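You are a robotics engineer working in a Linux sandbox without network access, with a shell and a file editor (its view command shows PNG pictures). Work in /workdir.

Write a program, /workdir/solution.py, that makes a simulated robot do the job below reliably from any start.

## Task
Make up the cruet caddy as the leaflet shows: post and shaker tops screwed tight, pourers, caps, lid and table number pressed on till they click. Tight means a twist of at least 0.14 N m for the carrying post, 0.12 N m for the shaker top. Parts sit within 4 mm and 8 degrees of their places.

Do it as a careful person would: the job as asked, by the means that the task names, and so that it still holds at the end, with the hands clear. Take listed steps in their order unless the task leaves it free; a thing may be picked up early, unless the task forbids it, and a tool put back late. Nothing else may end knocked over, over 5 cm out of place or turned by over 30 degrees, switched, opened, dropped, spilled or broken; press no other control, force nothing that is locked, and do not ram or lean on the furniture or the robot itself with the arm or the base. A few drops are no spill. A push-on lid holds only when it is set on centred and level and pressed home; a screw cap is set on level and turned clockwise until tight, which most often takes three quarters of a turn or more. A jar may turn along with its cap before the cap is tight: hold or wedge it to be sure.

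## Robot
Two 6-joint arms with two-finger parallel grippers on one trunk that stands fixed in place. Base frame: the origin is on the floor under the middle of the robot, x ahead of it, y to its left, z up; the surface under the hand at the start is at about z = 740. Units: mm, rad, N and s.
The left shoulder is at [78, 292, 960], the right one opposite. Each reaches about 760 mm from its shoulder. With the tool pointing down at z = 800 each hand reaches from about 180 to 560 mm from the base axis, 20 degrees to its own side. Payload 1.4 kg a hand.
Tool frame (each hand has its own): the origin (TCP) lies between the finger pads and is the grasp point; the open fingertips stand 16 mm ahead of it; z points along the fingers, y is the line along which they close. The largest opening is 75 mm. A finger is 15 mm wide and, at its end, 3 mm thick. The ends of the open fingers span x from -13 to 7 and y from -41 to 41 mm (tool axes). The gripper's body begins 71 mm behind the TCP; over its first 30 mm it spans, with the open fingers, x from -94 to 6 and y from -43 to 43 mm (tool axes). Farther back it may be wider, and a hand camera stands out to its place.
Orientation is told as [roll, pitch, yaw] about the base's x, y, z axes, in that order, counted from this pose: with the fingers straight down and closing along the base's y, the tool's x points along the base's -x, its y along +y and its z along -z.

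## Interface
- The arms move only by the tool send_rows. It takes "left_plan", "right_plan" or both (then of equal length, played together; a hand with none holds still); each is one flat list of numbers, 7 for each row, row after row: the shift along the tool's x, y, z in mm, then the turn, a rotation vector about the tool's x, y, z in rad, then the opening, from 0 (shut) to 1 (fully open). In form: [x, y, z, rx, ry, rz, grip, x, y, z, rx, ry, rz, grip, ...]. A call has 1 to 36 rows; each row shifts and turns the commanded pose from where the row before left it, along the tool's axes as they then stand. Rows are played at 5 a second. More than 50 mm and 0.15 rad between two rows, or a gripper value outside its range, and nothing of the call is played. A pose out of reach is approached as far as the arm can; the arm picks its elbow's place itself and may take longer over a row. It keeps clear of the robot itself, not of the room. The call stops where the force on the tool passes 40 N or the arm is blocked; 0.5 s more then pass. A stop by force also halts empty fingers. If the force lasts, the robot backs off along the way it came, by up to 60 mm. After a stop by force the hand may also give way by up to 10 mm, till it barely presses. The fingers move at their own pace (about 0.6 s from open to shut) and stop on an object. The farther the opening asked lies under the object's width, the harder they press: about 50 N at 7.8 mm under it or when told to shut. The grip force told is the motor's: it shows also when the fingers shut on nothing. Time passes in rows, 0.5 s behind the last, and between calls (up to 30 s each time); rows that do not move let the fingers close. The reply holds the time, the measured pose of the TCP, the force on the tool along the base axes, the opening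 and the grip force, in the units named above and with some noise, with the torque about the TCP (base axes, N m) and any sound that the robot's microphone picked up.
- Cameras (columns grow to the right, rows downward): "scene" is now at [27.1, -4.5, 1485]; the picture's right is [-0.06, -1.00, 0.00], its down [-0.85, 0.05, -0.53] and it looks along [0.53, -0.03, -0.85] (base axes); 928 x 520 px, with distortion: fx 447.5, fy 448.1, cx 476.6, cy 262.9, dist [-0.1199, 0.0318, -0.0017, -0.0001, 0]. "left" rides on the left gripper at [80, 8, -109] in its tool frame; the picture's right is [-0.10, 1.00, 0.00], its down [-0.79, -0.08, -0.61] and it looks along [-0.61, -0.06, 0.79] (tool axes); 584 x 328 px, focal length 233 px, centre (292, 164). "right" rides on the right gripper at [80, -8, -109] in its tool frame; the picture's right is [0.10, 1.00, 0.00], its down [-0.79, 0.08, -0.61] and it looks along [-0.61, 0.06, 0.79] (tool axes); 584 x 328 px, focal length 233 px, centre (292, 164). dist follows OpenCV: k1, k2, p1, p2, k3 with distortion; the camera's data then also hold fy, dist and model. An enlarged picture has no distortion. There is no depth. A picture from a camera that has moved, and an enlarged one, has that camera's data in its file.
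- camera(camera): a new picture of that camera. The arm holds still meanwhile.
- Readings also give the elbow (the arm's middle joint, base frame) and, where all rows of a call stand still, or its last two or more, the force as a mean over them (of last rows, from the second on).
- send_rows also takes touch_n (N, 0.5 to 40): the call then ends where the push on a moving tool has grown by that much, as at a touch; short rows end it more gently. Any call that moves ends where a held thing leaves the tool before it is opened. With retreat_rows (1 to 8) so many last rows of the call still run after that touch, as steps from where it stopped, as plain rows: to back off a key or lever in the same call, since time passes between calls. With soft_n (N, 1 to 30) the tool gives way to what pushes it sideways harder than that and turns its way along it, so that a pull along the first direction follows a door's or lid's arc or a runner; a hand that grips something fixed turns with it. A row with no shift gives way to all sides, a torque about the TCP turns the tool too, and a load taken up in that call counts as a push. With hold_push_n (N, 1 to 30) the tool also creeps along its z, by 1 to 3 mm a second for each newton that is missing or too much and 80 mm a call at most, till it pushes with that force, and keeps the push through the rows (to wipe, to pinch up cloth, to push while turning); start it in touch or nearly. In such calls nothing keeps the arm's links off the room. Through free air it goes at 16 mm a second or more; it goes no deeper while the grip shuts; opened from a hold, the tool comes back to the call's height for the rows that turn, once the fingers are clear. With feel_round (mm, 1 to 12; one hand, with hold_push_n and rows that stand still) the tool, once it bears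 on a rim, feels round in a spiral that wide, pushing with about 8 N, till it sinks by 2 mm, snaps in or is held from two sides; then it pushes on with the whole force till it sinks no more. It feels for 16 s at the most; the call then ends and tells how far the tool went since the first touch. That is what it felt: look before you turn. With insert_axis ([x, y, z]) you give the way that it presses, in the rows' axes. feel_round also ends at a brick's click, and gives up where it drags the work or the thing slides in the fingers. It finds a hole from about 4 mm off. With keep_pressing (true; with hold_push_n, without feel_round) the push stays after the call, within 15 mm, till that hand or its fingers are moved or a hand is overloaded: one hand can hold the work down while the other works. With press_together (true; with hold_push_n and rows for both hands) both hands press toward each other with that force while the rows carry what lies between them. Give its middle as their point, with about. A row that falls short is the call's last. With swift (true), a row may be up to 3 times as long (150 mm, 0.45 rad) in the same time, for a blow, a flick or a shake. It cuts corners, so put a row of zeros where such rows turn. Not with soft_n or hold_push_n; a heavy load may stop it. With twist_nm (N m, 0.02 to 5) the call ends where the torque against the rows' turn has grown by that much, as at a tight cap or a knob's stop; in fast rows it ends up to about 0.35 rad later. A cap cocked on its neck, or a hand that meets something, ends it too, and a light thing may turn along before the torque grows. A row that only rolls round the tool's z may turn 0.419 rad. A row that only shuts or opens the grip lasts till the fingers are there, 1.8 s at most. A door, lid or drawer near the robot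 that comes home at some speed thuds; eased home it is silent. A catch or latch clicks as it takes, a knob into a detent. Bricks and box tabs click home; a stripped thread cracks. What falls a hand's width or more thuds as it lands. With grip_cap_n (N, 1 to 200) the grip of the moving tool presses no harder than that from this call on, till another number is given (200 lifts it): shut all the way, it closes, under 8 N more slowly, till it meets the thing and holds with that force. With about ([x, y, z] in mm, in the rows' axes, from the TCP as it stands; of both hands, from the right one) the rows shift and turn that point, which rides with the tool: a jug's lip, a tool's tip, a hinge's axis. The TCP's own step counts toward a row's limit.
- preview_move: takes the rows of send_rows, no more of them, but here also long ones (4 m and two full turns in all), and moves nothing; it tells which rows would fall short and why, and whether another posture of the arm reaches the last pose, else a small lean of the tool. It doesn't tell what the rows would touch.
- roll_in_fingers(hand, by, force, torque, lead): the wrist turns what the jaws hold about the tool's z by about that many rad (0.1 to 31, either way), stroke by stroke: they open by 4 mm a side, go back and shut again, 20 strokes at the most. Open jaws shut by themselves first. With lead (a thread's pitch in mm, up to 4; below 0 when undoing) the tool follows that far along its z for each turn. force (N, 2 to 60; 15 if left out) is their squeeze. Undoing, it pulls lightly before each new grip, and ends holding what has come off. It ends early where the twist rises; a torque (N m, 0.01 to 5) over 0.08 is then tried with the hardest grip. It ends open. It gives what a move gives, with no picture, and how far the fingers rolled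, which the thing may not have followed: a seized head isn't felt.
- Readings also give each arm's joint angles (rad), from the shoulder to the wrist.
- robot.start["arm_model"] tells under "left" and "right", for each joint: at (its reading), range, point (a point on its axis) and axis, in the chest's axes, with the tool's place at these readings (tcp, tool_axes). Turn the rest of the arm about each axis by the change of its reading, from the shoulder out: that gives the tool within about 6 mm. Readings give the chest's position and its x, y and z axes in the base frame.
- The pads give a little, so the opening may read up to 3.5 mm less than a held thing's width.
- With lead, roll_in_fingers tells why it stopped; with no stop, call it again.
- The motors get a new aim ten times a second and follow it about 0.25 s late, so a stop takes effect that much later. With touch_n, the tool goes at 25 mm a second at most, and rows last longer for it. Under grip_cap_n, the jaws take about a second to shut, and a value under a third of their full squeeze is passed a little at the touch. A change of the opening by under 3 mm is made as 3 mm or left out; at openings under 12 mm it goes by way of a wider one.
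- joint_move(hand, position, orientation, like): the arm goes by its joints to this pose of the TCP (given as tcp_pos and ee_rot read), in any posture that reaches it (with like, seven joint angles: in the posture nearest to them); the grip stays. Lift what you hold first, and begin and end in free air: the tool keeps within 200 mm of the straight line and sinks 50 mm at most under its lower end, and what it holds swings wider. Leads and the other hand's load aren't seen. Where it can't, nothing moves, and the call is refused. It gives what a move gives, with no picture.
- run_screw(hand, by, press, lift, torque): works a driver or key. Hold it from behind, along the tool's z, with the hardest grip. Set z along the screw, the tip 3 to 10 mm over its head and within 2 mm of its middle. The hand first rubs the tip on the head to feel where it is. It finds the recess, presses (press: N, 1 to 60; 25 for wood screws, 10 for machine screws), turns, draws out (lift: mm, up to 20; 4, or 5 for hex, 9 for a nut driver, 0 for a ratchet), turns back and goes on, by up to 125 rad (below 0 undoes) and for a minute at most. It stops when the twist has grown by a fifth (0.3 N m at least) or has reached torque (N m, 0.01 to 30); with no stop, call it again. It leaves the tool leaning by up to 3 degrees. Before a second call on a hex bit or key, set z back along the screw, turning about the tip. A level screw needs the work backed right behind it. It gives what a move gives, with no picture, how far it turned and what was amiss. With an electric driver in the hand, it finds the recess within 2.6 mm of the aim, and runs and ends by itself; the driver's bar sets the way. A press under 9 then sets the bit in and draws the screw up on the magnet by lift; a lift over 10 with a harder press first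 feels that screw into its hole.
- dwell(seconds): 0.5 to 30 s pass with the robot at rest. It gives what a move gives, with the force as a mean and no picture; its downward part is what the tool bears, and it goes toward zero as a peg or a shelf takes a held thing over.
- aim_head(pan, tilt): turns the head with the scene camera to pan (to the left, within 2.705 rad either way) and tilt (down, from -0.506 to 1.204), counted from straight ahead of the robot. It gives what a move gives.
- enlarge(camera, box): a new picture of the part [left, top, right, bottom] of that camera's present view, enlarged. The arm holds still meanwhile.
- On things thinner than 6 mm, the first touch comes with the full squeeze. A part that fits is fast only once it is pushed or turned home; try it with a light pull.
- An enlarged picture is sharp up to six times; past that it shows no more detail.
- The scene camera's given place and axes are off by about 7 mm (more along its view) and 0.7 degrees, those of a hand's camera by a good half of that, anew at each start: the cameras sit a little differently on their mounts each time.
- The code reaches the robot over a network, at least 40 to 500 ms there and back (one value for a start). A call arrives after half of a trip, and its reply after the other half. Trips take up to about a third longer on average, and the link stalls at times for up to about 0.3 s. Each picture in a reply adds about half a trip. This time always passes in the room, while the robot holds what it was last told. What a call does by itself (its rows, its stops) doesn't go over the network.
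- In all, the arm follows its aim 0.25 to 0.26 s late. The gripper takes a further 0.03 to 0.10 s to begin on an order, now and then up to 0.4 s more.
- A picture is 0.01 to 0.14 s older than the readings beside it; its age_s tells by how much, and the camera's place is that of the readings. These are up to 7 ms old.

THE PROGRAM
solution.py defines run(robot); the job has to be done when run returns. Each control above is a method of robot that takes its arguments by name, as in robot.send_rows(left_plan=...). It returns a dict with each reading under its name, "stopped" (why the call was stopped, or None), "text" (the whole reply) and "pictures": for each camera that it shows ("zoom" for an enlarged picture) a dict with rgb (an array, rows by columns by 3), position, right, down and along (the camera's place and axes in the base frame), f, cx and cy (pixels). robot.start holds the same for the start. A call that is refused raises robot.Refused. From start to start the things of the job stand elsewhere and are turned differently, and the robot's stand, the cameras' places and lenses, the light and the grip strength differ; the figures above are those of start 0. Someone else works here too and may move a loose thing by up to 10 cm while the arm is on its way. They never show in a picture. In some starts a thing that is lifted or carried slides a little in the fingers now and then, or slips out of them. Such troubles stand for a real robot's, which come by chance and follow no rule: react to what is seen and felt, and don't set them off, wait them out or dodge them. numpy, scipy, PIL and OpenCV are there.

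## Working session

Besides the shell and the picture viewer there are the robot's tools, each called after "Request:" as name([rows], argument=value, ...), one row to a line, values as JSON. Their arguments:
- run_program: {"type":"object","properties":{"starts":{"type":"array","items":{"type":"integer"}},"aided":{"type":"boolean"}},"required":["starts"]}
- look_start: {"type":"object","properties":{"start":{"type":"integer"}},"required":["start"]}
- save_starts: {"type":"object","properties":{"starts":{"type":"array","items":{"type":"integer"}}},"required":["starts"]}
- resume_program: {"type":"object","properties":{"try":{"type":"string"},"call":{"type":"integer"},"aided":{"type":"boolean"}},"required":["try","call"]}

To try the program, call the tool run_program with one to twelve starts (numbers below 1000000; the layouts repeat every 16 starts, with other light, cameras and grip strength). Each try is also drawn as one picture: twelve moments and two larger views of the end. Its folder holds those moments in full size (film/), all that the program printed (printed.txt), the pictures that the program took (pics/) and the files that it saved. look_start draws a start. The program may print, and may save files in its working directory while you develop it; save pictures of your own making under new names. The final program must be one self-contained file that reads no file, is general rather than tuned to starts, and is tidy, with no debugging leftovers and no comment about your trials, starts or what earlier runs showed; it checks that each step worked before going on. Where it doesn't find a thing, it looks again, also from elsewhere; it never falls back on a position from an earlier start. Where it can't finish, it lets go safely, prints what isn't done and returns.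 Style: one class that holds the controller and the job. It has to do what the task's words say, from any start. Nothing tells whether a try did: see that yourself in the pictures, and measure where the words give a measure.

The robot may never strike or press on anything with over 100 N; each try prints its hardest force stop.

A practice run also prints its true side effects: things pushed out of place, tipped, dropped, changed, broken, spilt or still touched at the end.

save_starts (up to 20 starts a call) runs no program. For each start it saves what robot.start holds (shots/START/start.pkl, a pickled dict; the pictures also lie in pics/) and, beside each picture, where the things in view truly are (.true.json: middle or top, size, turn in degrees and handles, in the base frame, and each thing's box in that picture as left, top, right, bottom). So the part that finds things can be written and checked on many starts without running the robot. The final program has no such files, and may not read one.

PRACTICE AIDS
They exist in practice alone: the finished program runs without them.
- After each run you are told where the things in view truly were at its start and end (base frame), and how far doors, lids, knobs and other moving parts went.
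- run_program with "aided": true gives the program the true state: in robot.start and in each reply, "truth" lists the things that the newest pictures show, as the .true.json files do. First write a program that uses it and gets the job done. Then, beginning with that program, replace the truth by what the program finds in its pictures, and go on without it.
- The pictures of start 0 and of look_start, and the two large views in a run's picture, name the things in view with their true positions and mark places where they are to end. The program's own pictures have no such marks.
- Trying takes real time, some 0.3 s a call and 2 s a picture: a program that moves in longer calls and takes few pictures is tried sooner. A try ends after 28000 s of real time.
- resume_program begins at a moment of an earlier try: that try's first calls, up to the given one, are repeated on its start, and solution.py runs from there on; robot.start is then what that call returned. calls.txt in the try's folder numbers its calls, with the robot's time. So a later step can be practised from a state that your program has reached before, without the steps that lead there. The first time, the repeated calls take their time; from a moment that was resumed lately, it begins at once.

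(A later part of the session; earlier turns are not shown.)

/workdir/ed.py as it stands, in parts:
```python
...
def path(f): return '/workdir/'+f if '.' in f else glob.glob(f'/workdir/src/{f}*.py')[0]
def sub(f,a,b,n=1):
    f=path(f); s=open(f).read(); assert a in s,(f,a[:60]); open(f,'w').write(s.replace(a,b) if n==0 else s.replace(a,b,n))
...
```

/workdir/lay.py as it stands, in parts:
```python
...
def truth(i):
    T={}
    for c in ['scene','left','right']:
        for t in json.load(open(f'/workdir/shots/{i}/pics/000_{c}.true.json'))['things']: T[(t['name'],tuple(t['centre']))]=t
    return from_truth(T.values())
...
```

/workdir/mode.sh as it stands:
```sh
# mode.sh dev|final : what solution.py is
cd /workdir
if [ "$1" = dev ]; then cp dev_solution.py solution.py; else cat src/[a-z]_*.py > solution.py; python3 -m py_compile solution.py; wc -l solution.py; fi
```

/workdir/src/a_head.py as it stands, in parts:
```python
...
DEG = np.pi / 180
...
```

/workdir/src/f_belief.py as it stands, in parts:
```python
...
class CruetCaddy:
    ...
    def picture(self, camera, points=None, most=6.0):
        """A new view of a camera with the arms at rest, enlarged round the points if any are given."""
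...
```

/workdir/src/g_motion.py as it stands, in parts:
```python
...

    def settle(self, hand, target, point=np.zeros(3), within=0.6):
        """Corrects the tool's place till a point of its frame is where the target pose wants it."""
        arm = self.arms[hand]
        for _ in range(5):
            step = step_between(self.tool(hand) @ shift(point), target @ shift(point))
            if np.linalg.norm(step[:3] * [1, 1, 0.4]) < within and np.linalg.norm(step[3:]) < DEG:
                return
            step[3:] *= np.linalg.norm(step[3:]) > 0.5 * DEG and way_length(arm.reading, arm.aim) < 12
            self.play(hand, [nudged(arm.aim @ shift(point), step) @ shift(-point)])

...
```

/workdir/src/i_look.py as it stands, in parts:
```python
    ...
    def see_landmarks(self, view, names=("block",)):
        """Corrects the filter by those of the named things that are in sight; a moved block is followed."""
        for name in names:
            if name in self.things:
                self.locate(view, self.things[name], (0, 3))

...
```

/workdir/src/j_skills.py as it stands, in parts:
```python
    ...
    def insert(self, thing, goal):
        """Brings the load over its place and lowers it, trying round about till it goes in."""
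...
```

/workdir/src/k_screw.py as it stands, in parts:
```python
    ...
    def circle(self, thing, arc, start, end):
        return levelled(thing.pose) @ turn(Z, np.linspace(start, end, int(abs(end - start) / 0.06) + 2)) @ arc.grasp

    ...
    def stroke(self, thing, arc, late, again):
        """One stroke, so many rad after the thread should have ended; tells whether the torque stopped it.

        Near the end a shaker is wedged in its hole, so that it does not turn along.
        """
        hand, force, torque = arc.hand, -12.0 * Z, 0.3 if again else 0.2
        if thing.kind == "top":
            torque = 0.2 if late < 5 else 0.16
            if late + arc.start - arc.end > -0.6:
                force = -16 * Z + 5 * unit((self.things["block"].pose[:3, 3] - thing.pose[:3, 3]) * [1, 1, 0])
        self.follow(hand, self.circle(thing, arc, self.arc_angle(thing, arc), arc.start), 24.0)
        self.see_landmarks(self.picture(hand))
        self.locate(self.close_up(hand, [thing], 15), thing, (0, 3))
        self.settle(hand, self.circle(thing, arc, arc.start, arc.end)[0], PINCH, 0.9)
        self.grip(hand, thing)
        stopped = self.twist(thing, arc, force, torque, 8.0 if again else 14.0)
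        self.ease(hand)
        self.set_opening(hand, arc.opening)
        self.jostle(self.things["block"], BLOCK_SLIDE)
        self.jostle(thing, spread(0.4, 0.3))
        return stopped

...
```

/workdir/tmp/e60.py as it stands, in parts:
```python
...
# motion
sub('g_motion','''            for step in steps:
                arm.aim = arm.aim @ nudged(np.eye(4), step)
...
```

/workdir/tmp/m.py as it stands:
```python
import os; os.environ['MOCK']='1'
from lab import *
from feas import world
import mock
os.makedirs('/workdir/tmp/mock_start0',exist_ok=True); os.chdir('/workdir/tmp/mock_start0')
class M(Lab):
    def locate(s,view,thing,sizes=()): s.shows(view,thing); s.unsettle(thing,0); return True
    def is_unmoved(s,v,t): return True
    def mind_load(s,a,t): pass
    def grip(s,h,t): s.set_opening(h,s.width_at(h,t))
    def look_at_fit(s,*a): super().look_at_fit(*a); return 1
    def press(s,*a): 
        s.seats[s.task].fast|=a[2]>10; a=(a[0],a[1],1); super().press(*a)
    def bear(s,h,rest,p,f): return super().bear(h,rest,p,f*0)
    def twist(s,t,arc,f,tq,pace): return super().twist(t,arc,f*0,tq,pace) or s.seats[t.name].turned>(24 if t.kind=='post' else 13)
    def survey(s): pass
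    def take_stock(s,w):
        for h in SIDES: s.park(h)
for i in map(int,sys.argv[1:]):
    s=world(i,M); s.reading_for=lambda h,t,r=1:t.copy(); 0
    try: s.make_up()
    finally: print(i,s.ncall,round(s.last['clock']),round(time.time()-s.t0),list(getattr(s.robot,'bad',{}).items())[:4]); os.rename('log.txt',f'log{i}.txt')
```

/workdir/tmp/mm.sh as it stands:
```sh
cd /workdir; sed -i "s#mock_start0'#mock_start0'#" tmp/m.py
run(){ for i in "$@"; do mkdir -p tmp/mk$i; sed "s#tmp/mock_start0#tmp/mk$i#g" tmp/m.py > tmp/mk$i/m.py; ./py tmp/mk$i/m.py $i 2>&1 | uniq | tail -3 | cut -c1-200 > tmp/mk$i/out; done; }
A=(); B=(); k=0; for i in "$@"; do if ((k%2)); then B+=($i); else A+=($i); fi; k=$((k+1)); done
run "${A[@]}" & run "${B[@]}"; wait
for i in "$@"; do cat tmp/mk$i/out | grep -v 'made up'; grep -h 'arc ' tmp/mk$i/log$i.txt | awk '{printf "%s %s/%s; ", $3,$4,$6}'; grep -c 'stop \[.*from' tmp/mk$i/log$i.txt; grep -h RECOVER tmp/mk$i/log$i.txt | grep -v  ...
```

```bash
cd /workdir && cat src/m_job.py src/z_run.py src/l_survey.py
```

```text
    # ---- The job ------------------------------------------------------------------------------

    def bring(self, name, plan):
        """Moves a part as the plan says, step by step, till it is in its place or the plan is content."""
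        for count in range(12):
            if count == 0 or name not in self.things or not self.things[name].hand:
                self.take_stock([name])
            if name not in self.things and name in self.handled and self.seats[name].base in self.things:
                return self.inspect(self.put_on_seat(name))
            if name not in self.things:
                raise Setback(f"the {name} is not to be found")
            thing, move = self.things[name], plan(name)
            if move is None:
                return
            if move.cost > 200:
                raise Setback(f"no hand can bring the {name} to its place")
            if move.to == "shove":
                self.shove(thing, move)
            elif not thing.hand:
                self.take(thing, move)
            elif move.to == "hand":
                self.hand_over(thing, move)
            elif move.to == "table":
                self.put_down(thing, move.goal)
            else:
                return self.set_in_place(thing, move.goal)
        raise Setback(f"the {name} did not get to its place")

    def unload(self, thing):
        """Sets the load down on a free spot, or else where it came from."""
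        move = self.best_stopover(thing, self.holds(thing, self.things), self.things)
        self.put_down(thing, move.goal if move.cost < np.inf else thing.rest)

    def recover(self, keep_load=False):
        """Takes the push off, lets go of what needn't be held and parks both hands."""
        self.floor = TABLE
        for hand, arm in [*self.arms.items()] * 3:
            try:
                if arm.held or not self.is_parked(hand):
                    self.ease(hand)
                    if arm.held and not keep_load:
                        self.unload(arm.held)
                    if not arm.held and arm.opening < arm.width:
                        self.set_opening(hand, arm.width + 11)
                    self.park(hand)
            except (Setback, self.robot.Refused) as setback:
                print(setback)

    def is_fast(self, name):
        return self.seats[name].fast or KINDS[name] not in {**THREADS, **PRESSES}

    def supports(self, name):
        """The parts under one, from the block up."""
        base = self.seats[name].base
        return [*self.supports(base), base] if base in SEATS else []

    def recheck(self, name):
        """Looks with the head whether a part is still in its place, and more closely if it seems not."""
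        if self.is_seated(name):
            thing = self.things[name]
            if self.locate(self.close_up("scene", [thing], 15), thing, (0, 3)) is False or not self.sits(thing):
                self.attempt(self.inspect, thing)

    def advance(self, name, count):
        """Brings a part to its place, or screws or presses it if it is there, and looks at it."""
        self.task, self.target = name, None
        if not self.is_seated(name):
            self.bring(name, self.next_move)
        elif not self.is_fast(name) and KINDS[name] in THREADS:
            self.screw(self.things[name])
        elif not self.is_fast(name):
            self.press_home(self.things[name], gripped=count % 3 == 0)
        self.inspect(self.things[name])

    def mount(self, name):
        """Does all for one part, trying again in another way after a setback; a part under it may be mounted anew."""
        self.shunned, hand = [], self.hand
        for count in range(10):
            for support in self.supports(name):
                if not self.is_seated(support):
                    self.recover()
                    if not self.mount(support):
                        return False
            try:
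                if count in (3, 7) and not any(arm.held for arm in self.arms.values()):
                    self.take_stock(["block"])
                    self.calibrate(hand)
                self.advance(name, count)
                if self.is_fast(name):
                    self.seats[name].done = True
                    return True
            except (Setback, self.robot.Refused) as setback:
                print(f"{name}: {setback}")
                hand = self.hand
                if self.target is not None:
                    self.shunned.append(self.target)
                self.recover(keep_load=len(self.shunned) % 2 == 1 or RESTS.get(KINDS[name]) == ())
                for support in self.supports(name):
                    self.recheck(support)
                if self.is_seated(name) and all(map(self.is_seated, self.supports(name))):
                    self.attempt(self.inspect, self.things[name])
        self.recover()
        return self.is_seated(name)

    def attempt(self, step, *arguments):
        """Takes a step and tells whether it worked; if not, it says why and recovers."""
        try:
            step(*arguments)
            return True
        except (Setback, self.robot.Refused) as setback:
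            print(setback)
            self.recover()
            return False

    def clear_corners(self):
        """Moves the empty block, and parts that the filled caddy would shut in, so that the hands get at everything."""
        block = self.things["block"]
        slide = self.best_drag(block) if len(self.stack_on(block)) == 1 else None
        if slide is not None:
            self.attempt(self.drag, block, slide)
        for name in self.seats:
            for _ in range(3):
                if name not in self.things or not self.early_move(name) or self.attempt(self.bring, name, self.early_move):
                    break

    def work_through(self):
        """Takes the leaflet's steps in their order, as far as each part gets to its place."""
        for step in STEPS:
            for name in self.arrange([name for name in step if not self.seats[name].done]):
                if not self.mount(name):
                    return

    def review(self):
        """Looks whether all that was done still holds."""
        self.attempt(self.take_stock, ["block"])
        for name, seat in self.seats.items():
            self.recheck(name)
            seat.done = seat.done and self.is_seated(name)
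            self.recover()

    def make_up(self):
        for _ in range(3):
            if self.attempt(self.survey):
                break
        undone = list(self.seats)
        for _ in range(2):
            if undone and "block" in self.things:
                self.clear_corners()
                self.work_through()
                self.recover()
                self.review()
                undone = [name for name, seat in self.seats.items() if not seat.done]
        print("Not done: " + ", ".join(undone) if undone else "The caddy is made up.")
def run(robot):
    CruetCaddy(robot).make_up()
    # ---- Searching ----------------------------------------------------------------------------

    def missing(self, names=KINDS):
        return [name for name in names if name not in self.things]

    def forget(self, thing):
        for part in self.stack_on(thing):
            del self.things[part.name]

    def has_room(self, thing):
        """Whether a thing could be there, or would stand in another."""
        balls = shape_balls(thing.shape)
        others = [other for other in self.things.values() if other.name != thing.name and other.hand is None]
        return gap_to(others, carry(thing.pose, balls[:, :3])[None], balls[:, 3])[0] > -min(thing.shape.radius / 3, 8)

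    def detect(self, view, name, spots, cell):
        """Looks for a thing on the table round the spots, and notes it if it is found."""
        kind, blockers, best = KINDS[name], self.blockers(view), Record(worth=0.5 if name.startswith("pourer") else 0.58)
        size = 3 + SHAPES[kind].radius / 20
        noise = spread([size, size, 0.1], [0.05, 0.05, 6])
        ways = RESTS.get(kind, ())[-1:] or (STANDING,)
        if len(SHAPES[kind].cones) and name in self.handled:
            ways = (STANDING, LYING, INVERTED)[:2 + (SHAPES[kind].height < 35)]
        for way in ways:
            model = Record(name=name, kind=kind, shape=SHAPES[kind], pose=resting(kind, way))
            for pose in candidates(view, model, spots, cell, blockers):
                found = self.sight(view, self.put(name, pose, noise))
                del self.things[name]
                if found and found.seen >= 20 and self.has_room(found):
                    found.worth, found.start = likeness(view, found, blockers), pose
                    best = found if found.worth > best.worth else best
        if hasattr(best, "start"):
            self.put(name, best.start, noise).lead = 0.0 if len(ways) > 1 or kind == "cap" else np.inf
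            self.accept(view, best)

    def scan(self, view, spots, cell, names=KINDS):
        """Looks in a view for all that is missing; the post is in its stand at first, the menu in its holder."""
        seen = tones_at(view, (spots[:, None] + sunflower(12, 0, cell / 2)).reshape(-1, 3), self.blockers(view))
        if len(seen) < 12:
            return
        view.table = np.median(seen, axis=0)
        for name in self.missing(names):
            partner, place = PARTNERS.get(name, (None, None))
            if partner in self.things and not self.handled & {name, partner}:
                thing = self.put(name, self.things[partner].pose @ shift(place), spread([0.8, 0.8, 0.3], 0.7), partner)
                if name == "holder":
                    thing.base, self.things[partner].base = None, name
                self.locate(view, thing, (0,))
            elif not partner or self.handled & {name, partner}:
                self.detect(view, name, spots, cell)

    def scan_table(self, names=KINDS):
        view = self.overview(3, 340)
        self.scan(view, table_grid(100), 100, names)
        return view

    def scan_block(self, view, names):
        """Looks for parts that may have come to lie on the block."""
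        for name in self.missing(names):
            if name in self.handled and "block" in self.things and hasattr(view, "table"):
                spots = np.array(list(product((-90, -30, 30, 90), (-55, 0, 55), (BLOCK_TOP,))))
                self.detect(view, name, carry(self.things["block"].pose, spots), 60)

    def look_anew(self, hand, thing):
        """Looks from near by how a loose part rests, whatever was thought of it; tells whether it is found."""
        if thing.name not in SEATS or thing.hand or thing.base:
            return False
        view, doubt = self.close_up(hand, [thing], 55), self.doubt.copy()
        self.handled.add(thing.name)
        del self.things[thing.name]
        self.scan(view, carry(thing.pose, [thing.shape.middle]) * [1, 1, 0] + TABLE * Z, 70, [thing.name])
        self.scan_block(view, [thing.name])
        found, self.things[thing.name] = self.things.get(thing.name), thing
        if found:
            vars(thing).update(vars(found))
        else:
            self.doubt = doubt
        return bool(found)

    def search(self, view, wanted):
        """Looks for the wanted things with the hands' cameras, first where the head's view shows least."""
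        heights = [SHAPES[KINDS[name]].height + BLOCK_TOP * (name in self.handled) for name in self.missing()]
        self.floor = TABLE + min(max(heights, default=0), 150)
        self.scan_block(view, wanted)
        things, points = list(self.things.values()), table_grid(25)
        reach = np.min([np.linalg.norm((points - arm_base(side))[:, :2], axis=1) for side in SIDES.values()], 0)
        points = points[(reach < 740) & (gap_to(things, points[:, None] + 8 * Z, 0.0) > 3)
                        & (np.abs(points[:, 1] - np.mean(self.span)) < np.ptp(self.span) / 2 + 120)
                        & in_sight(view, points, [thing for thing in things if thing.name == "leaflet"])]
        needs = np.where(in_sight(view, points + 8 * Z, self.blockers(view)), 0.1, 1.0)
        neighbours = np.linalg.norm(points[:, None] - points, axis=-1) < 110
        for _ in range(24):
            if not self.missing(wanted):
                break
            near = np.flatnonzero(neighbours[(neighbours @ needs).argmax()])
            seen = near[self.go_to_see(points[near] + 8 * Z, needs[near], (110, 330))]
            needs[near] *= 0.6
            if len(seen):
                self.see_landmarks(self.picture(self.hand), ("block", "stand", "menu", "napkins", "oil", "vinegar"))
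                view = self.picture(self.hand, np.concatenate([points[seen] - 20 * X, points[seen] + 60 * Z]), 3.0)
                self.scan(view, np.unique(np.round(points[seen] / 50), axis=0) * [50, 50, 0] + TABLE * Z, 55)
                self.scan_block(view, wanted)
                needs[seen] *= 0.1

    def survey(self):
        """Clears the head's view, finds the things and gets to know the arms."""
        for hand, side in SIDES.items():
            self.follow(hand, swing(side, self.tool(hand), parked_tool(side)), 40.0)
        self.call("aim_head", pan=0.0, tilt=0.92)
        self.cameras["scene"] = self.picture("scene")
        view = self.scan_table()
        if self.missing():
            view = self.scan_table()
        across = [thing.pose[1, 3] for thing in self.things.values()] or [0.0]
        self.span = min(across), max(across)
        self.search(view, ["block"])
        if "block" in self.things:
            for hand in SIDES:
                self.calibrate(hand)
            self.search(view, KINDS)
        self.floor = TABLE

    def take_stock(self, wanted):
        """With the hands parked, checks where the loose things are, and looks for any that are gone."""
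        for hand in SIDES:
            self.park(hand)
        view, gone = self.overview(2, 90), {}
        for thing in list(self.things.values()):
            if thing.name not in self.things or thing.hand or thing.name in SEATS and self.is_seated(thing.name):
                continue
            if thing.name not in wanted and self.is_unmoved(view, thing):
                continue
            sizes = (1, 4, 12, 40) if thing.name == "block" else (1, 4, 12)
            if self.locate(self.close_up("scene", [thing], 40), thing, sizes) is False:
                gone.update({part.name: part for part in self.stack_on(thing)})
                self.forget(thing)
                thing.base = None
        if gone or self.missing(wanted):
            view = self.scan_table([name for name in KINDS if name not in gone or not gone[name].base])
            for name, thing in gone.items():
                if thing.base in self.things and name not in self.things:
                    self.put(name, self.things[thing.base].pose @ inverse(gone[thing.base].pose) @ thing.pose,
                             spread(1, 1), thing.base)
                elif name not in self.things and name not in wanted:
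                    self.put(name, thing.pose, spread([5, 5, 0.1], [0.05, 0.05, 5]))
            self.search(view, wanted)
            self.floor = TABLE
```

```bash
cd /workdir && cat src/f_belief.py src/i_look.py
```

```text
KINDS = {name: name.split()[0] for name in (
    "block", "oil", "vinegar", "pot", "pepper", "lid", "menu", "holder", "leaflet", "stand", "post", "salt", "napkins",
    "number", "pourer 1", "pourer 2", "top 1", "top 2", "cap 1", "cap 2")}
LOCAL_STRAY = spread(1.0, 0.25)
BLOCK_SLIDE = spread([1, 1, 0], [0, 0, 0.4])


class Setback(Exception):
    """A step did not work; the text says how."""


class CruetCaddy:
    """The controller and the job.

    One Kalman filter holds the errors of the scene camera, of both arms with their cameras, and of
    every thing's pose. Each outline that is found in a picture corrects all of them together.
    """

    def __init__(self, robot):
        self.robot, self.things, self.handled = robot, {}, set()
        self.hand, self.task, self.span, self.floor = "left", "post", (0.0, 0.0), TABLE
        self.target, self.shunned, self.swaying = None, [], False
        self.seats = {name: Record(base=base, place=np.array(place, float), entry=entry, turned=0.0, fast=False, done=False)
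                      for name, (base, place, entry) in SEATS.items()}
        self.random = np.random.default_rng(0)
        sizes = {"scene": 6, **dict.fromkeys(KINDS, 6)}
        for hand in SIDES:
            sizes.update({hand: len(STRAY_SIZES), hand + " local": 6, hand + " mount": 6})
        ends = np.cumsum(list(sizes.values()))
        self.slots = {name: slice(end - size, end) for (name, size), end in zip(sizes.items(), ends)}
        self.doubt = np.zeros((ends[-1], ends[-1]))
        self.scene_error, self.corrected = np.zeros(6), np.zeros(ends[-1])
        self.loosen("scene", spread(6, 0.6))
        self.cameras = {camera: plain_view(camera, picture) for camera, picture in robot.start["pictures"].items()}
        self.arms = {}
        for hand, side in SIDES.items():
            reading = read_tool(robot.start, hand)
            self.arms[hand] = Record(side=side, reading=reading, aim=reading, held=None, opening=FULLY_OPEN,
                                     width=robot.start[hand + "_width"], given_mount=inverse(reading) @ self.cameras[hand].given)
            self.unlearn(hand)

    # ---- The filter ---------------------------------------------------------------------------

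    def own(self, name):
        """Picks one body's errors out of all."""
        return np.eye(len(self.doubt))[self.slots[name]]

    def loosen(self, name, noise):
        self.doubt[self.slots[name], self.slots[name]] += noise

    def redefine(self, name, slopes, noise):
        """A body's errors are from now on these slopes of all errors, and some noise of their own."""
        self.doubt[self.slots[name]] = slopes @ self.doubt
        self.doubt[:, self.slots[name]] = self.doubt @ slopes.T
        self.loosen(name, noise)

    def unlearn(self, hand):
        """Drops what is known of an arm's errors."""
        arm = self.arms[hand]
        arm.stray, arm.local, arm.mount = np.zeros(len(STRAY_SIZES)), np.zeros(6), arm.given_mount
        noises = np.diag(STRAY_SIZES ** 2), LOCAL_STRAY, spread([2.7, 2.7, 8], 0.35, arm.mount)
        for name, noise in zip((hand, hand + " local", hand + " mount"), noises):
            self.redefine(name, 0 * self.own(name), noise)

    def stray(self, hand, readings):
        arm = self.arms[hand]
        return stray_slopes(arm.side, readings) @ arm.stray + arm.local

    def tool(self, hand):
        """Where the tool truly is."""
        return nudged(self.arms[hand].reading, self.stray(hand, self.arms[hand].reading))

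    def reading_for(self, hand, tools, rounds=3):
        readings = tools
        for _ in range(rounds):
            readings = nudged(tools, -self.stray(hand, readings))
        return readings

    def tool_slopes(self, hand):
        arm = self.arms[hand]
        return stray_slopes(arm.side, arm.reading) @ self.own(hand) + self.own(hand + " local")

    def thing_slopes(self, thing):
        if thing.hand is None:
            return self.own(thing.name)
        tool = self.tool(thing.hand)
        slopes = lever(tool, thing.pose) @ self.tool_slopes(thing.hand)
        return slopes + in_axes(tool) @ self.own(thing.name) if thing.name in KINDS else slopes

    def thing_pose(self, thing):
        thing = self.things.get(thing.name, thing)
        return thing.pose if thing.hand is None else self.tool(thing.hand) @ thing.in_hand

    def view_pose(self, view):
        if view.camera == "scene":
            return view.given @ nudged(np.eye(4), self.scene_error)
        return self.tool(view.camera) @ self.arms[view.camera].mount

    def view_slopes(self, view):
        if view.camera == "scene":
            return in_axes(view.given) @ self.own("scene")
        tool = self.tool(view.camera)
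        return (lever(tool, view.pose) @ self.tool_slopes(view.camera)
                + in_axes(tool) @ self.own(view.camera + " mount"))

    def correct(self, change):
        self.corrected = self.corrected + change
        self.scene_error += change[self.slots["scene"]]
        for hand, arm in self.arms.items():
            arm.stray += change[self.slots[hand]]
            arm.local += change[self.slots[hand + " local"]]
            arm.mount = nudged(arm.mount, change[self.slots[hand + " mount"]])
        for name, thing in self.things.items():
            if thing.hand is None:
                thing.pose = nudged(thing.pose, change[self.slots[name]])
            else:
                thing.in_hand = nudged(thing.in_hand, change[self.slots[name]])
                thing.pose = self.thing_pose(thing)

    def stack_on(self, base):
        """A thing and all that rests on it."""
        return [base] + [thing for other in self.things.values() if other.base == base.name
                         for thing in self.stack_on(other)]

    def jostle(self, base, noise):
        """A thing may have moved by this noise, with all that rests on it."""
        slopes = sum(self.own(thing.name).T @ lever(base.pose, thing.pose) for thing in self.stack_on(base))
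        self.doubt += slopes @ noise @ slopes.T

    def put(self, name, pose, noise, base=None):
        """Notes a thing at rest, as sure as the noise and the named thing that it rests on."""
        kind = KINDS[name]
        thing = self.things.setdefault(name, Record(name=name, kind=kind, shape=SHAPES[kind], lead=np.inf, riders=[]))
        thing.pose, thing.rest, thing.hand, thing.base = pose, pose, None, base
        slopes = lever(self.things[base].pose, pose) @ self.own(base) if base else 0 * self.own(name)
        self.redefine(name, slopes, noise)
        return thing

    def fingers(self, hand):
        return Record(name=hand + " fingers", kind="fingers", shape=hand_shape(self.arms[hand].width),
                      pose=self.tool(hand), hand=hand, in_hand=np.eye(4))

    # ---- Looking ------------------------------------------------------------------------------

    def note_reading(self, hand, reading):
        arm = self.arms[hand]
        kept = np.exp(-max(way_length(arm.reading, reading) - 0.5, 0) / 300)
        strain = np.ptp(overstretch(arm.side, np.array([arm.reading, reading])))
        arm.reading, arm.local = reading, arm.local * kept
        if kept < 1:
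            self.redefine(hand + " local", kept * self.own(hand + " local"), (1 - kept ** 2 + strain ** 2) * LOCAL_STRAY)
        if arm.held:
            arm.held.pose = self.thing_pose(arm.held)

    def call(self, control, **arguments):
        """Calls the robot and notes its readings."""
        reply = getattr(self.robot, control)(**arguments)
        for hand, arm in self.arms.items():
            if hand + "_tcp_pos" in reply:
                self.note_reading(hand, read_tool(reply, hand))
                arm.width = reply[hand + "_width"]
        if KINDS[self.task] in PRESSES and "snap" in str(reply.get("heard")):
            self.seats[self.task].fast = True
        self.swaying = control == "send_rows"
        return reply

    @property
    def clicked(self):
        return self.seats[self.task].fast

    def whole_view(self, camera):
        """What a camera would take in now."""
        return changed(self.cameras[camera], pose=self.view_pose(self.cameras[camera]))

    def picture(self, camera, points=None, most=6.0):
        """A new view of a camera with the arms at rest, enlarged round the points if any are given."""
        if self.swaying:
            self.call("dwell", seconds=0.5)
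        if points is None:
            picture = self.call("camera", camera=camera)["pictures"][camera]
        else:
            box = box_round(self.whole_view(camera), points, most)
            picture = self.call("enlarge", camera=camera, box=box)["pictures"]["zoom"]
        view = plain_view(camera, picture)
        if camera in SIDES:
            self.note_reading(camera, view.given @ inverse(self.arms[camera].given_mount))
        view.pose = self.view_pose(view)
        return view

    def overview(self, zoom, height):
        """The scene camera's view of the whole table and so many mm over its far side, enlarged."""
        whole = self.whole_view("scene")
        corners = np.array([(x, y, z) for x, z in ((170, TABLE), (840, TABLE + height)) for y in (-720, 720)], float)
        points = np.concatenate([corners, corners * [1, 0, 1]])
        pixels, size = raw_pixels(whole, points), np.floor(whole.size / zoom)
        counts = np.ceil(1.06 * np.ptp(pixels, axis=0) / size).astype(int)
        lows = product(*[np.linspace(*ends) for ends in zip(pixels.min(0), pixels.max(0) - size, counts)])
        replies = [self.call("enlarge", camera="scene", box=np.floor([*low, *(low + size)]).tolist()) for low in lows]
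        return pieced([plain_view("scene", reply["pictures"]["zoom"]) for reply in replies], whole, points, zoom)

    def blockers(self, view):
        """All that may stand in the way of a view."""
        limbs = [Record(name=hand + " arm", balls=limb_balls(SIDES[hand], self.tool(hand)))
                 for hand in SIDES if hand != view.camera]
        return [*self.things.values(), *(self.fingers(hand) for hand in SIDES), *limbs]

    def sight(self, view, thing):
        """Fits a thing in a view, within what the filter allows; nothing is noted yet."""
        view.pose = self.view_pose(view)
        thing = changed(thing, pose=self.thing_pose(thing))
        slopes = self.thing_slopes(thing) - lever(view.pose, thing.pose) @ self.view_slopes(view)
        floor = shape_doubt(view, thing)
        view.levels = {factor: changed(level, pose=view.pose) for factor, level in view.levels.items()}
        thing = changed(thing, slopes=slopes, spread=slopes @ self.doubt @ slopes.T + floor, floor=floor)
        return find(view, thing, self.blockers(view))

    def accept(self, view, found):
        """Corrects the filter by a fit."""
        seen, applied = inverse(view.pose) @ found.pose, np.zeros(len(self.doubt))
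        cross = self.doubt @ found.slopes.T
        damping = np.linalg.inv(np.eye(6) + found.information @ (found.slopes @ cross + found.floor))
        for _ in range(3):
            miss = step_between(self.thing_pose(found), self.view_pose(view) @ seen) + found.slopes @ applied
            change = cross @ damping @ (found.pull + found.information @ miss)
            self.correct(change - applied)
            applied = change
        self.doubt -= cross @ damping @ found.information @ cross.T
        self.doubt = (self.doubt + self.doubt.T) / 2
        view.pose = self.view_pose(view)

    def observe(self, view, thing, least=0.5):
        """Corrects the filter by a thing if enough of its outline is found, and tells whether it is."""
        found = self.sight(view, thing)
        clear = bool(found and found.support > least and found.surprise < 30)
        if clear:
            self.accept(view, found)
        return clear

    # ---- Keeping track ------------------------------------------------------------------------

    def close_up(self, camera, things, margin=8.0):
        """An enlarged view of the things, as far as they are in the camera's field."""
        points = np.concatenate([carry(thing.pose, box_corners(thing.shape.rim.min(0) - margin,
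                                                               thing.shape.rim.max(0) + margin)) for thing in things])
        return self.picture(camera, points, 6.0 if camera == "scene" else 4.0)

    def shows(self, view, thing):
        """How many points of a thing's outline are in sight, and whether they are enough to go by."""
        view.pose = self.view_pose(view)
        count = len(contour(view, thing, self.blockers(view))[0])
        return count, count >= 20 and count > 0.3 * len(contour(view, thing)[0])

    def unsettle(self, thing, size, camera=None):
        """A thing may have slid by about so many mm: in the fingers, on what bears it, or over the table.

        A hand on which its place in a camera's view depends may be a little off as well.
        """
        for hand in ({camera} ^ {thing.hand}) & set(SIDES) if camera else ():
            self.loosen(hand + " local", min(size / 2, 2) ** 2 * LOCAL_STRAY)
        if thing.hand:
            to_origin = lever(shift(PINCH), thing.in_hand)
            rocking = 0.1 if is_turned(thing) else 0.5
            noise = spread(size * np.array([0.5, 0.05, 0.7]), size * np.array([rocking, 1.2, rocking]))
            self.loosen(thing.name, to_origin @ noise @ to_origin.T)
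        elif thing.base:
            self.jostle(thing, spread(0.5 * size, size))
        else:
            to_origin = lever(shift(carry(thing.pose, thing.shape.middle)), thing.pose)
            noise = spread([size, size, 0], [0, 0, size * min(60 / thing.shape.radius, 2.5)])
            self.jostle(thing, to_origin @ noise @ to_origin.T)

    def locate(self, view, thing, sizes=(0, 3, 12)):
        """Looks for a thing ever farther from its place; tells whether it is there, or None where it is hidden.

        Of a load, a clear glimpse between the fingers is enough.
        """
        (count, enough), doubt, best = self.shows(view, thing), self.doubt.copy(), Record(worth=0.5, size=None)
        for rank, size in enumerate(sizes if enough else sizes[:bool(thing.hand) and count >= 10]):
            self.unsettle(thing, size, view.camera)
            found = self.sight(view, thing)
            self.doubt = doubt.copy()
            if found and found.surprise < 30 and found.support > (0.57 if enough else 0.75):
                worth = 0.35 + (found.support - 0.35) * min(1.1 * found.seen / count, 1) - 0.004 * found.surprise - 0.05 * rank
                best = changed(found, worth=worth, size=size) if worth > best.worth else best
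            if best.worth > 0.68:
                break
        if best.size is None:
            return False if enough else None
        self.unsettle(thing, best.size, view.camera)
        self.accept(view, best)
        if thing.lead < np.inf and not (thing.hand or thing.base):
            self.weigh_ends(view, thing)
        return True

    def is_unmoved(self, view, thing):
        found = self.sight(view, thing)
        return found is not None and found.support > 0.65 and found.surprise < 15

    def weigh_ends(self, view, thing):
        """Adds to the lead that a part's pose has over the one turned end for end, and keeps the better."""
        poses = thing.pose, thing.pose @ end_for_end(thing.shape)
        loose = spread([1.5, 1.5, 0.5], [0.1, 0.1, 5])
        same, other = (fit(view, changed(thing, pose=pose, spread=loose), self.blockers(view), pose, 8) for pose in poses)
        thing.lead += (same.support - other.support) * np.sqrt(same.seen)
        if thing.lead < 0:
            thing.pose, thing.rest, thing.lead = poses[1], poses[1], -thing.lead
            self.unsettle(thing, 1.0)
            self.observe(view, thing)

    def see_landmarks(self, view, names=("block",)):
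        """Corrects the filter by those of the named things that are in sight; a moved block is followed."""
        for name in names:
            if name in self.things:
                self.locate(view, self.things[name], (0, 3))

    def viewpoints(self, hand, point, distances, margin):
        """Free tool poses that show a place from these distances, in many attitudes."""
        count, draw = 400, self.random.uniform
        facing = heading(point - arm_base(SIDES[hand])) + draw(-0.7, 0.7, count)
        tools = (shift(point) @ turn(Z, facing) @ leaning_tool(draw(-0.3, 1.0, count)) @ turn(Z, draw(-1, 1, count))
                 @ shift(np.outer(draw(*distances, count), -Z)) @ turn(Y, draw(0, 0.3, count)))
        tools = tools[self.unease(hand, tools) < 1.5]
        return tools[self.room(hand, tools) > margin] if len(tools) else tools

    def hand_view(self, hand, tool):
        """What a hand's camera would take in with the tool at a pose."""
        return changed(self.cameras[hand], pose=tool @ self.arms[hand].mount)

    def go_to_see(self, points, needs, distances):
        """Brings a hand's camera to where it shows what is needed most; tells which of the points it shows."""
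        best = Record(worth=0.0, seen=np.zeros(len(points), bool))
        for hand in SIDES:
            for tool in self.viewpoints(hand, np.average(points, 0, needs), distances, 35)[:25]:
                seen = in_sight(self.hand_view(hand, tool), points, self.things.values())
                if needs[seen].sum() > best.worth and not self.arms[hand].held:
                    best = Record(worth=needs[seen].sum(), hand=hand, tool=tool, seen=seen)
        if best.worth:
            self.park(OTHER[best.hand])
            self.travel(best.hand, best.tool)
        return best.seen

    def see_fingers(self, hand):
        """Learns from the open fingers where the hand's camera sits; tells whether they were seen clearly."""
        fingers = self.fingers(hand)
        view = self.picture(hand, carry(fingers.pose, box_corners((-25, -60, -25), (10, 60, 25))))
        return self.observe(view, fingers, 0.76)

    def look_round(self, hand):
        """Looks at the fingers, and at the block from the sides that tell most; counts the looks that are of use."""
        self.set_opening(hand, FULLY_OPEN)
        block, mounted, found = self.things["block"], self.see_fingers(hand), 0
        for _ in range(5):
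            tools = self.viewpoints(hand, carry(block.pose, BLOCK_TOP * Z), (120, 280), 48)
            if len(tools):
                slopes, slot = stray_slopes(SIDES[hand], tools), self.slots[hand]
                doubts = slopes @ self.doubt[slot, slot] @ np.swapaxes(slopes, 1, 2)
                gains = np.linalg.slogdet(doubts + LOCAL_STRAY)[1] - way_length(self.tool(hand), tools) / 200
                self.travel(hand, tools[gains.argmax()])
                mounted = mounted or self.see_fingers(hand)
                found += bool(self.locate(self.picture(hand), block, (0,)))
        self.park(hand)
        return found * mounted

    def calibrate(self, hand):
        """Learns how an arm strays and where its camera sits; begins anew if the block has not stayed put."""
        for needed in (4, 4, 3, 0):
            self.unlearn(hand)
            doubt, corrected = self.doubt.copy(), self.corrected
            found, block = self.look_round(hand), self.things["block"]
            if not needed or found >= needed and self.is_unmoved(self.close_up("scene", [block], 40), block):
                return
            self.correct(corrected - self.corrected)
            self.doubt = doubt
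            self.take_stock(["block"])
            if "block" not in self.things:
                raise Setback("the block is not to be found")
```

```bash
cd /workdir && cat > tmp/e63.py <<'EOF'
from ed import *
sub('k_screw', """arc.start), 24.0)
        self.see_landmarks(self.picture(hand))
""", """arc.start), 24.0)
        self.settle(hand, self.circle(thing, arc, arc.start, arc.end)[0], PINCH, 4.0, 4 * DEG)
        self.see_landmarks(self.picture(hand))
""")
sub('g_motion', "point=np.zeros(3), within=0.6):", "point=np.zeros(3), within=0.6, askew=DEG):")
sub('g_motion', "np.linalg.norm(step[3:]) < DEG:", "np.linalg.norm(step[3:]) < askew:")
EOF
python3 -c "import sys; sys.path.insert(0,'/workdir'); exec(open('tmp/e63.py').read())"; cat ed.py; bash mode.sh final; awk '{ if (length($0) > 130) c++ } END { print c }' solution.py; awk '{ if (length($0) > 120) c++ } END { print c }' solution.py; sed -n 1,101p src/a_head.py
```

```text
import glob
def path(f): return '/workdir/'+f if '.' in f else glob.glob(f'/workdir/src/{f}*.py')[0]
def sub(f,a,b,n=1):
    f=path(f); s=open(f).read(); assert a in s,(f,a[:60]); open(f,'w').write(s.replace(a,b) if n==0 else s.replace(a,b,n))
def cut(f,a,b,new):
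    p=path(f); s=open(p).read(); i=s.index(a); j=s.index(b,i) if b else len(s); open(p,'w').write(s[:i]+new+s[j:])
2709 solution.py
3
43
"""Makes up the cruet caddy in the order of its leaflet, with two soft arms and three cameras."""
import re
from itertools import product
from types import SimpleNamespace as Record

import cv2
import numpy as np
from scipy.ndimage import gaussian_filter1d, maximum_filter, minimum_filter
from scipy.sparse.csgraph import dijkstra
from scipy.spatial import ConvexHull
from scipy.spatial.transform import Rotation

# ---------------------------------------------------------------------------------------------
# Poses: 4 x 4 matrices, in mm and rad. Most functions also take stacks of them.
# ---------------------------------------------------------------------------------------------
TABLE = 740.0
X, Y, Z = np.eye(3)
DEG = np.pi / 180
DOWN = np.diag([-1.0, 1.0, -1.0, 1.0])


def unit(v):
    return v / np.maximum(np.linalg.norm(v, axis=-1, keepdims=True), 1e-9)


def shift(v):
    v = np.asarray(v, float)
    pose = np.broadcast_to(np.eye(4), v.shape[:-1] + (4, 4)).copy()
    pose[..., :3, 3] = v
    return pose


def turn(axis, angle=1.0):
    v = np.asarray(axis, float) * np.asarray(angle, float)[..., None]
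    pose = shift(np.zeros(v.shape))
    pose[..., :3, :3] = Rotation.from_rotvec(v.reshape(-1, 3)).as_matrix().reshape(v.shape + (3,))
    return pose


def inverse(pose):
    back = pose.copy()
    back[..., :3, :3] = np.swapaxes(pose[..., :3, :3], -1, -2)
    back[..., :3, 3] = -np.einsum("...ji,...j->...i", pose[..., :3, :3], pose[..., :3, 3])
    return back


def carry(pose, points):
    """Points of a pose's own frame, told in the outer frame."""
    points = np.asarray(points, float)
    moved = points @ np.swapaxes(pose[..., :3, :3], -1, -2)
    return moved + (pose[..., None, :3, 3] if points.ndim > 1 else pose[..., :3, 3])


def nudged(pose, step):
    """The pose shifted by step[:3] and turned about its own origin by step[3:], in outer axes."""
    moved = turn(step[..., 3:]) @ pose
    moved[..., :3, 3] = pose[..., :3, 3] + step[..., :3]
    return moved


def step_between(start, end):
    """The step for which nudged(start, step) is end."""
    spin = end[..., :3, :3] @ np.swapaxes(start[..., :3, :3], -1, -2)
    spin = Rotation.from_matrix(spin.reshape(-1, 3, 3)).as_rotvec().reshape(spin.shape[:-1])
    return np.concatenate([end[..., :3, 3] - start[..., :3, 3], spin], -1)


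def angle_between(a, b):
    return np.arccos(np.clip(np.sum(unit(a) * unit(b), -1), -1, 1))


def heading(v):
    return np.arctan2(v[..., 1], v[..., 0])


def wrapped(angle, period=2 * np.pi):
    return (angle + period / 2) % period - period / 2


def lever(start, end):
    """Maps a step of one pose to the step of another that is fixed to it."""
    matrix = np.eye(6)
    matrix[:3, 3:] = np.cross(np.eye(3), end[:3, 3] - start[:3, 3]).T
    return matrix


def in_axes(pose):
    """Maps a step told in a pose's own axes to the outer axes."""
    return np.kron(np.eye(2), pose[:3, :3])


def spread(shifts, turns, axes=np.eye(4)):
    """Covariance of a step, from its deviations in mm and degrees along the given axes."""
    sigma = np.concatenate([np.broadcast_to(shifts, 3), np.broadcast_to(turns, 3) * DEG])
    return in_axes(axes) @ np.diag(sigma ** 2) @ in_axes(axes).T


def changed(record, **fields):
    return Record(**{**vars(record), **fields})
```

```bash
cd /workdir && cat lab.py dev_solution.py dev.py; bash tmp/mm.sh 3
```

```text
from lay import *
import os,functools,traceback,builtins
def quiet(x): return np.array2string(np.asarray(x,float),precision=1,suppress_small=True,separator=' ',max_line_width=200).replace('  ',' ').replace('[ ','[')
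def tilt(T): return round(np.degrees(np.arccos(np.clip(-T[2,2],-1,1))))
class Lab(CruetCaddy):
    """logs to log.txt (lines starting with '.' are fits), states to st/N.pkl, checkpoints to ck/NAME.pkl"""
    def __init__(s,robot):
        super().__init__(robot); s.ncall=0; s.begin(robot)
    def begin(s,robot):
        s.robot=robot; s.last=robot.start; s.t0=time.time(); os.makedirs('st',exist_ok=True); os.makedirs('ck',exist_ok=True); open('log.txt','w')
    def log(s,*a):
        with open('log.txt','a') as f: print(*a,file=f)
    def call(s,control,**k):
        r=super().call(control,**k); s.last={**s.last,**r}; s.ncall+=1; assert time.time()-s.t0<getattr(s,"limit",3000)
        if r.get('stopped') and 'amount asked' not in r['stopped']: s.log(f'  #{s.ncall} STOP',r['stopped'][:150])
        [s.log(f'  #{s.ncall} SHORT',v[:120]) for k,v in r.items() if 'out of reach' in k]
        if r.get('heard'): s.log(f'  #{s.ncall} heard',r['heard'])
        return r
    def state(s): return {k:v for k,v in s.__dict__.items() if k not in('robot','last','t0')}
    def picture(s,camera,points=None,most=6.0):
        v=super().picture(camera,points,most)
        if not os.environ.get('MOCK'):
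            d=s.state(); d.update(view=changed(v,rgb=cv2.imencode('.jpg',v.rgb.astype(np.uint8),[1,97,cv2.IMWRITE_JPEG_SAMPLING_FACTOR,0x111111])[1],levels={}),truth=s.last.get('truth'),doubt=s.doubt.astype(np.float32),
                cameras={c:changed(x,rgb=None,levels={}) for c,x in s.cameras.items()}); pickle.dump(d,open(f'st/{s.ncall}.pkl','wb'))
        return v
    def overview(s,*a):
        v=super().overview(*a); d=s.state(); d.update(view=changed(v,rgb=cv2.imencode('.jpg',v.rgb.astype(np.uint8),[1,97,cv2.IMWRITE_JPEG_SAMPLING_FACTOR,0x111111])[1],levels={}),truth=s.last.get('truth'),cameras={c:changed(x,rgb=None,levels={}) for c,x in s.cameras.items()})
        pickle.dump(d,open(f'st/{s.ncall}.pkl','wb')); return v
    def accept(s,view,f):
        d=step_between(s.thing_pose(f),f.pose); s.log(f'. #{s.ncall} {view.camera[0]} {f.name}: n{f.seen} sup {f.support:.2f} sur {f.surprise:.0f} size {getattr(f,"size","-")} d{quiet(d*[1,1,1,57,57,57])}'); super().accept(view,f)
    def locate(s,view,thing,sizes=(0,3,12)):
        p=thing.pose; r=super().locate(view,thing,sizes); d=way_length(p,thing.pose)
        if r is False: f=s.sight(view,thing); s.log(f'  #{s.ncall} {view.camera[0]} NOT SEEN {thing.name}',f and f'n{f.seen} sup {f.support:.2f} sur {f.surprise:.0f}')
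        elif r is None: s.log(f'. #{s.ncall} {view.camera[0]} hidden {thing.name}')
        elif d>20: s.log(f'  #{s.ncall} {view.camera[0]} MOVED {thing.name}',quiet(step_between(p,thing.pose)*[1,1,1,57,57,57]))
        return r
    def weigh_ends(s,view,t): a=t.lead; p=t.pose; super().weigh_ends(view,t); s.log(f'. #{s.ncall} {view.camera[0]} lead {t.name} {a:.2f}->{t.lead:.2f}','FLIP'*bool(p[:3,2]@t.pose[:3,2]<0))
    def tru(s,name):
        if name not in s.things: return ''
        t=s.things[name]; m=carry(t.pose,t.shape.height/2*Z)
        C=[x for x in s.last.get('truth') or [] if KIND.get(x['name'])==t.kind]
        if not C: return ''
        x=min(C,key=lambda x:np.linalg.norm(m-x['centre'])); return f"true-est{quiet(x['centre']-m)} tilt {x['tilt']}"
    def rel(s,t): o=inverse(s.seat_pose(t.name,s.things))@t.pose; return f'off{quiet(o[:3,3])} {np.degrees(np.arccos(min(o[2,2],1))):.0f}deg'
    def scan(s,view,spots,cell,names=KINDS):
        a=s.missing(); super().scan(view,spots,cell,names); s.log(f'  #{s.ncall} scan {view.camera}: found',[n for n in a if n in s.things] if len(a)<12 else 'most','missing',s.missing())
    def detect(s,view,name,spots,cell):
        super().detect(view,name,spots,cell); t=s.things.get(name)
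        if t and name in s.handled: s.log(f'  #{s.ncall} {view.camera[0]} detected {name}',quiet(carry(t.pose,t.shape.middle)),'axis',quiet(t.pose[:3,2]),s.tru(name))
    def best_move(s,name,scene):
        m=super().best_move(name,scene)
        if scene is s.things: s.log(f'  #{s.ncall} move {name} cost {m.cost:.1f}',m.cost<np.inf and f"{m.hand} {m.to} {(quiet(m.goal[:2,3])+'SLI'[way_of(m.goal)])*(m.to!='place')}",'' if m.cost==np.inf or m.pick is None else f'from{quiet(scene[name].pose[:2,3])} tilt {tilt(scene[name].pose@m.pick)} z{carry(m.pick,PINCH)[2]:.0f}')
        return m
    def best_shove(s,t):
        m=super().best_shove(t); s.log(f'  #{s.ncall} shove? {t.name} at{quiet(t.pose[:2,3])} cost {m.cost:.1f}',m.cost<np.inf and f'{m.hand} by{quiet(m.slide)} dip {m.dip} z{carry(t.pose@m.pick,16*Z)[2]-740:.0f} tilt {tilt(t.pose@m.pick)}'); return m
    def look_round(s,h): r=super().look_round(h); s.log(f'  #{s.ncall} looked round {h} {r}'); return r
    def best_drag(s,b): d=super().best_drag(b); s.log(f'  #{s.ncall} drag',d is not None and quiet(d)); return d
    def drag(s,b,d): a=b.pose; super().drag(b,d); s.log(f'  #{s.ncall} dragged',quiet(step_between(a,s.things['block'].pose)*[1,1,1,57,57,57]))
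    def early_move(s,n):
        m=super().early_move(n); m and s.log(f'  #{s.ncall} early {n} {m.to} {m.cost:.1f}',m.to=='table' and quiet(m.goal[:2,3])); return m
    def clear_corners(s):
        if getattr(s,'passed',0) or any(x.done for x in s.seats.values()): return
        if not os.environ.get('MOCK'): s.call('dwell',seconds=.5); pickle.dump(s.state(),open(f'ck/corners.pkl','wb'))
        s.log(f'== corners #{s.ncall}'); super().clear_corners()
    def grip(s,h,t):
        try: super().grip(h,t)
        finally: t.name in SEATS and s.is_seated(t.name) and s.arms[h].width>1.3 or s.log(f'  #{s.ncall} grip w{s.arms[h].width}')
    def lower(s,h,target,point,steered):
        r=super().lower(h,target,point,steered); t=s.arms[h].held; s.log(f'  #{s.ncall} lowered left {r:.1f} F{s.last[h+"_force"]}',s.rel(t) if t and steered else '',f'tilt {tilt(s.tool(h))}'); return r
    def bear(s,h,rest,point,force):
        r=super().bear(h,rest,point,force); s.peak=max(getattr(s,'peak',0),r[h+'_force'][2]); return r
    def press(s,h,point,most):
        s.peak=0; a=s.tool(h); super().press(h,point,most); s.log(f'  #{s.ncall} pressed {most}: peak {s.peak} went{quiet(carry(s.tool(h),point)-carry(a,point))}')
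    def twist(s,t,arc,force,torque,pace):
        r=super().twist(t,arc,force,torque,pace); s.log(f'  #{s.ncall} twist {torque} f{np.linalg.norm(force):.0f} to {np.degrees(s.seats[t.name].turned):.0f}','TIGHT'*r,f'M{s.last[arc.hand+"_torque"][2]} F{s.last[arc.hand+"_force"]}'); return r
    def witness(s,t,b):
        super().witness(t,b); h=OTHER[t.hand]; e=s.whole_view(h).pose[:3,3]; p=t.pose[:3,3]
        s.log(f'  #{s.ncall} witness at {np.linalg.norm(p-e):.0f} angle {np.degrees(angle_between(p-e,p-s.whole_view(t.hand).pose[:3,3])):.0f}')
    def hook_in(s,t,rim): r=super().hook_in(t,rim); s.log(f'  #{s.ncall} hooked {r} F{s.last[t.hand+"_force"]}',s.rel(t)); return r
    def best_arc(s,t):
        a=super().best_arc(t); s.log(f'  #{s.ncall} arc {a.hand} {np.degrees(a.start-a.end):.0f}deg tilt {tilt(a.grasp)}'); return a
    def inspect(s,t):
        try: super().inspect(t)
        finally: s.log(f'  #{s.ncall} inspected',t.name,s.seats[t.name].base in s.things and s.rel(t),s.tru(t.name))
    def recover(s,keep_load=False): e=sys.exc_info()[1]; e and s.log(f'  #{s.ncall} RECOVER',e); super().recover(keep_load)
    def work_through(s):
        if getattr(s,'passed',0): return
        s.passed=1
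        for step in STEPS:
            for name in s.arrange([n for n in step if not s.seats[n].done]):
                if s.seats[name].base=='block' or s.is_seated(s.seats[name].base): s.mount(name)
        s.log(f'== review #{s.ncall}')
    def mount(s,name):
        if not os.environ.get('MOCK'): s.call('dwell',seconds=.5); pickle.dump(s.state(),open(f'ck/{name}.pkl','wb'))
        s.log(f'== {name} #{s.ncall} clock {s.last["clock"]:.0f} real {time.time()-s.t0:.0f}'); r=super().mount(name); s.seats[name].done or s.log('  FAILED',name); s.fails=getattr(s,'fails',0)+(not s.seats[name].done); assert s.fails<3; return r
    @classmethod
    def resume(cls,robot,run,name):
        s=object.__new__(cls); s.__dict__.update(pickle.load(open(rundir(run)+f'/ck/{name}.pkl','rb'))); reshape(s); s.begin(robot); s.survey=lambda:None; s.passed=0; s.state=lambda:{k:v for k,v in Lab.state(s).items() if k not in('survey','state')}; return s
def reshape(s):
    s.corrected=getattr(s,'corrected',np.zeros(len(s.doubt)))
    s.task=getattr(s,'task','post'); s.swaying=False; s.__dict__.pop('clicked',0)
    for n,x in s.seats.items(): x.fast=getattr(x,'fast',x.done and KINDS[n] in {**THREADS,**PRESSES})
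    for t in s.things.values(): t.riders=getattr(t,'riders',[]); t.shape=SHAPES[t.kind]; t.gripped=getattr(t,'gripped',0)
def rundir(run):
    a,*b=run.split('_'); return glob.glob(f'/workdir/runs/{a}_start{b[0] if b else "*"}')[0]
def load(run,n):
    d=pickle.load(open(rundir(run)+f'/st/{n}.pkl','rb')); s=object.__new__(CruetCaddy); s.__dict__.update(d); s.doubt=s.doubt.astype(float); reshape(s); v=s.view; v.rgb=cv2.imdecode(v.rgb,1).astype(np.float32); return s,v
def over(i):
    d=pickle.load(open(glob.glob(f'/workdir/runs/*_start{i}/over.pkl')[-1],'rb')); v=d['view']; v.rgb=v.rgb.astype(np.float32); v.levels={}
    s=object.__new__(CruetCaddy); from mock import Mock; s.__init__(Mock(i%16)); s.arms=d['arms']; s.cameras['scene']=d['cam']
    T=truth(i%16); T.update({n:t for n,t in from_truth(d['truth'] or []).items() if ' ' not in n or n not in T}); return s,v,T
def revive(robot,run,n):
    s=load(run,n)[0]; s.__class__=Lab; del s.view,s.truth; s.passed=0; s.begin(robot); return s
class DropLab(Lab):
    """lets the named parts fall early in their first transport, to exercise the recovery"""
    def follow(s,hand,way,pace,*a,**k):
        arm=s.arms[hand]
        if arm.held and arm.held.name in s.drops and np.ndim(pace):
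            s.drops.remove(arm.held.name); far=np.cumsum(way_length(way[:-1],way[1:])); n=max(2,min(int(np.searchsorted(far,s.dice.uniform(20,130))),len(way)-1))
            super().follow(hand,way[:n+1],pace[:n]); s.log(f'  #{s.ncall} LET FALL {arm.held.name} from',quiet(carry(arm.held.pose,arm.held.shape.middle)),'axis',quiet(arm.held.pose[:3,2]))
            s.set_opening(hand,arm.width+12); s.set_opening(hand,0); return
        return super().follow(hand,way,pace,*a,**k)
import sys; sys.path.insert(0,'/workdir')
from lab import *
def run(robot):
    s=Lab(robot)
    try: s.make_up()
    finally: s.log(f'END #{s.ncall} clock {s.last["clock"]} real {time.time()-s.t0:.0f}')
import pickle,sys,time,glob
src=''.join(open(f).read() for f in sorted(glob.glob('/workdir/src/[a-y]_*.py')))
exec(compile(src,'src','exec'))
np.set_printoptions(legacy="1.25",precision=2,suppress=True,linewidth=170)
import lib
def mkview(p):
    T=np.eye(4); T[:3,:3]=Rotation.from_matrix(np.array([p['right'],p['down'],p['along']]).T).as_matrix(); T[:3,3]=p['position']
    return Record(rgb=p['rgb'].astype(np.float32),pose=T,f=p['f'],centre=np.array([p['cx'],p['cy']]),size=np.array(p['rgb'].shape[1::-1]),faint=4.0,levels={})
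def tcp(st,h):
    p,R=lib.pose(st,h); T=np.eye(4); T[:3,:3]=R; T[:3,3]=p; return T
def draw(view,things,blockers=(),s=1,crop=None,gamma=1):
    im=cv2.resize((255*(view.rgb/255)**gamma).astype(np.uint8)[...,::-1],None,fx=s,fy=s,interpolation=cv2.INTER_CUBIC).copy(); P=[]
    for t in things:
        _,px,n=contour(view,t,[*things,*blockers],spacing=5); P.append(px)
        for u in px: cv2.circle(im,tuple(int(round(x*16)) for x in u*s-0.5),14,(255,0,255),-1,cv2.LINE_AA,4)
    if crop:
        c=project(view,carry(things[0].pose,things[0].shape.middle))[0]*s
        im=cv2.getRectSubPix(im,crop,(float(c[0]),float(c[1])))
    return im
def grid(ims,cols,f='tmp/a.png'):
    ims=list(ims); ims+=[ims[0]*0]*(-len(ims)%cols)
    cv2.imwrite(f,np.vstack([np.hstack(ims[i:i+cols]) for i in range(0,len(ims),cols)]))
top 2: the top 2 is not to be found
Not done: top 2
3 1394 1252 106 []
left 200deg/10; left 160deg/48; 0
the top 2 is not to be found
```

```bash
cd /workdir && ./py -c "
from lay import *
print(sorted(truth(3)))" ; ls runs | tail -3; rm -rf runs/*/pics; du -sh runs; cp solution.py bak/final_1.py
```

```text
['block', 'cap 1', 'cap 2', 'holder', 'lid', 'menu', 'napkins', 'number', 'oil', 'pepper', 'post', 'pot', 'pourer 1', 'pourer 2', 'salt', 'stand', 'top 1', 'vinegar']
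060_start80
061_start80
062_start80
13G	runs
```

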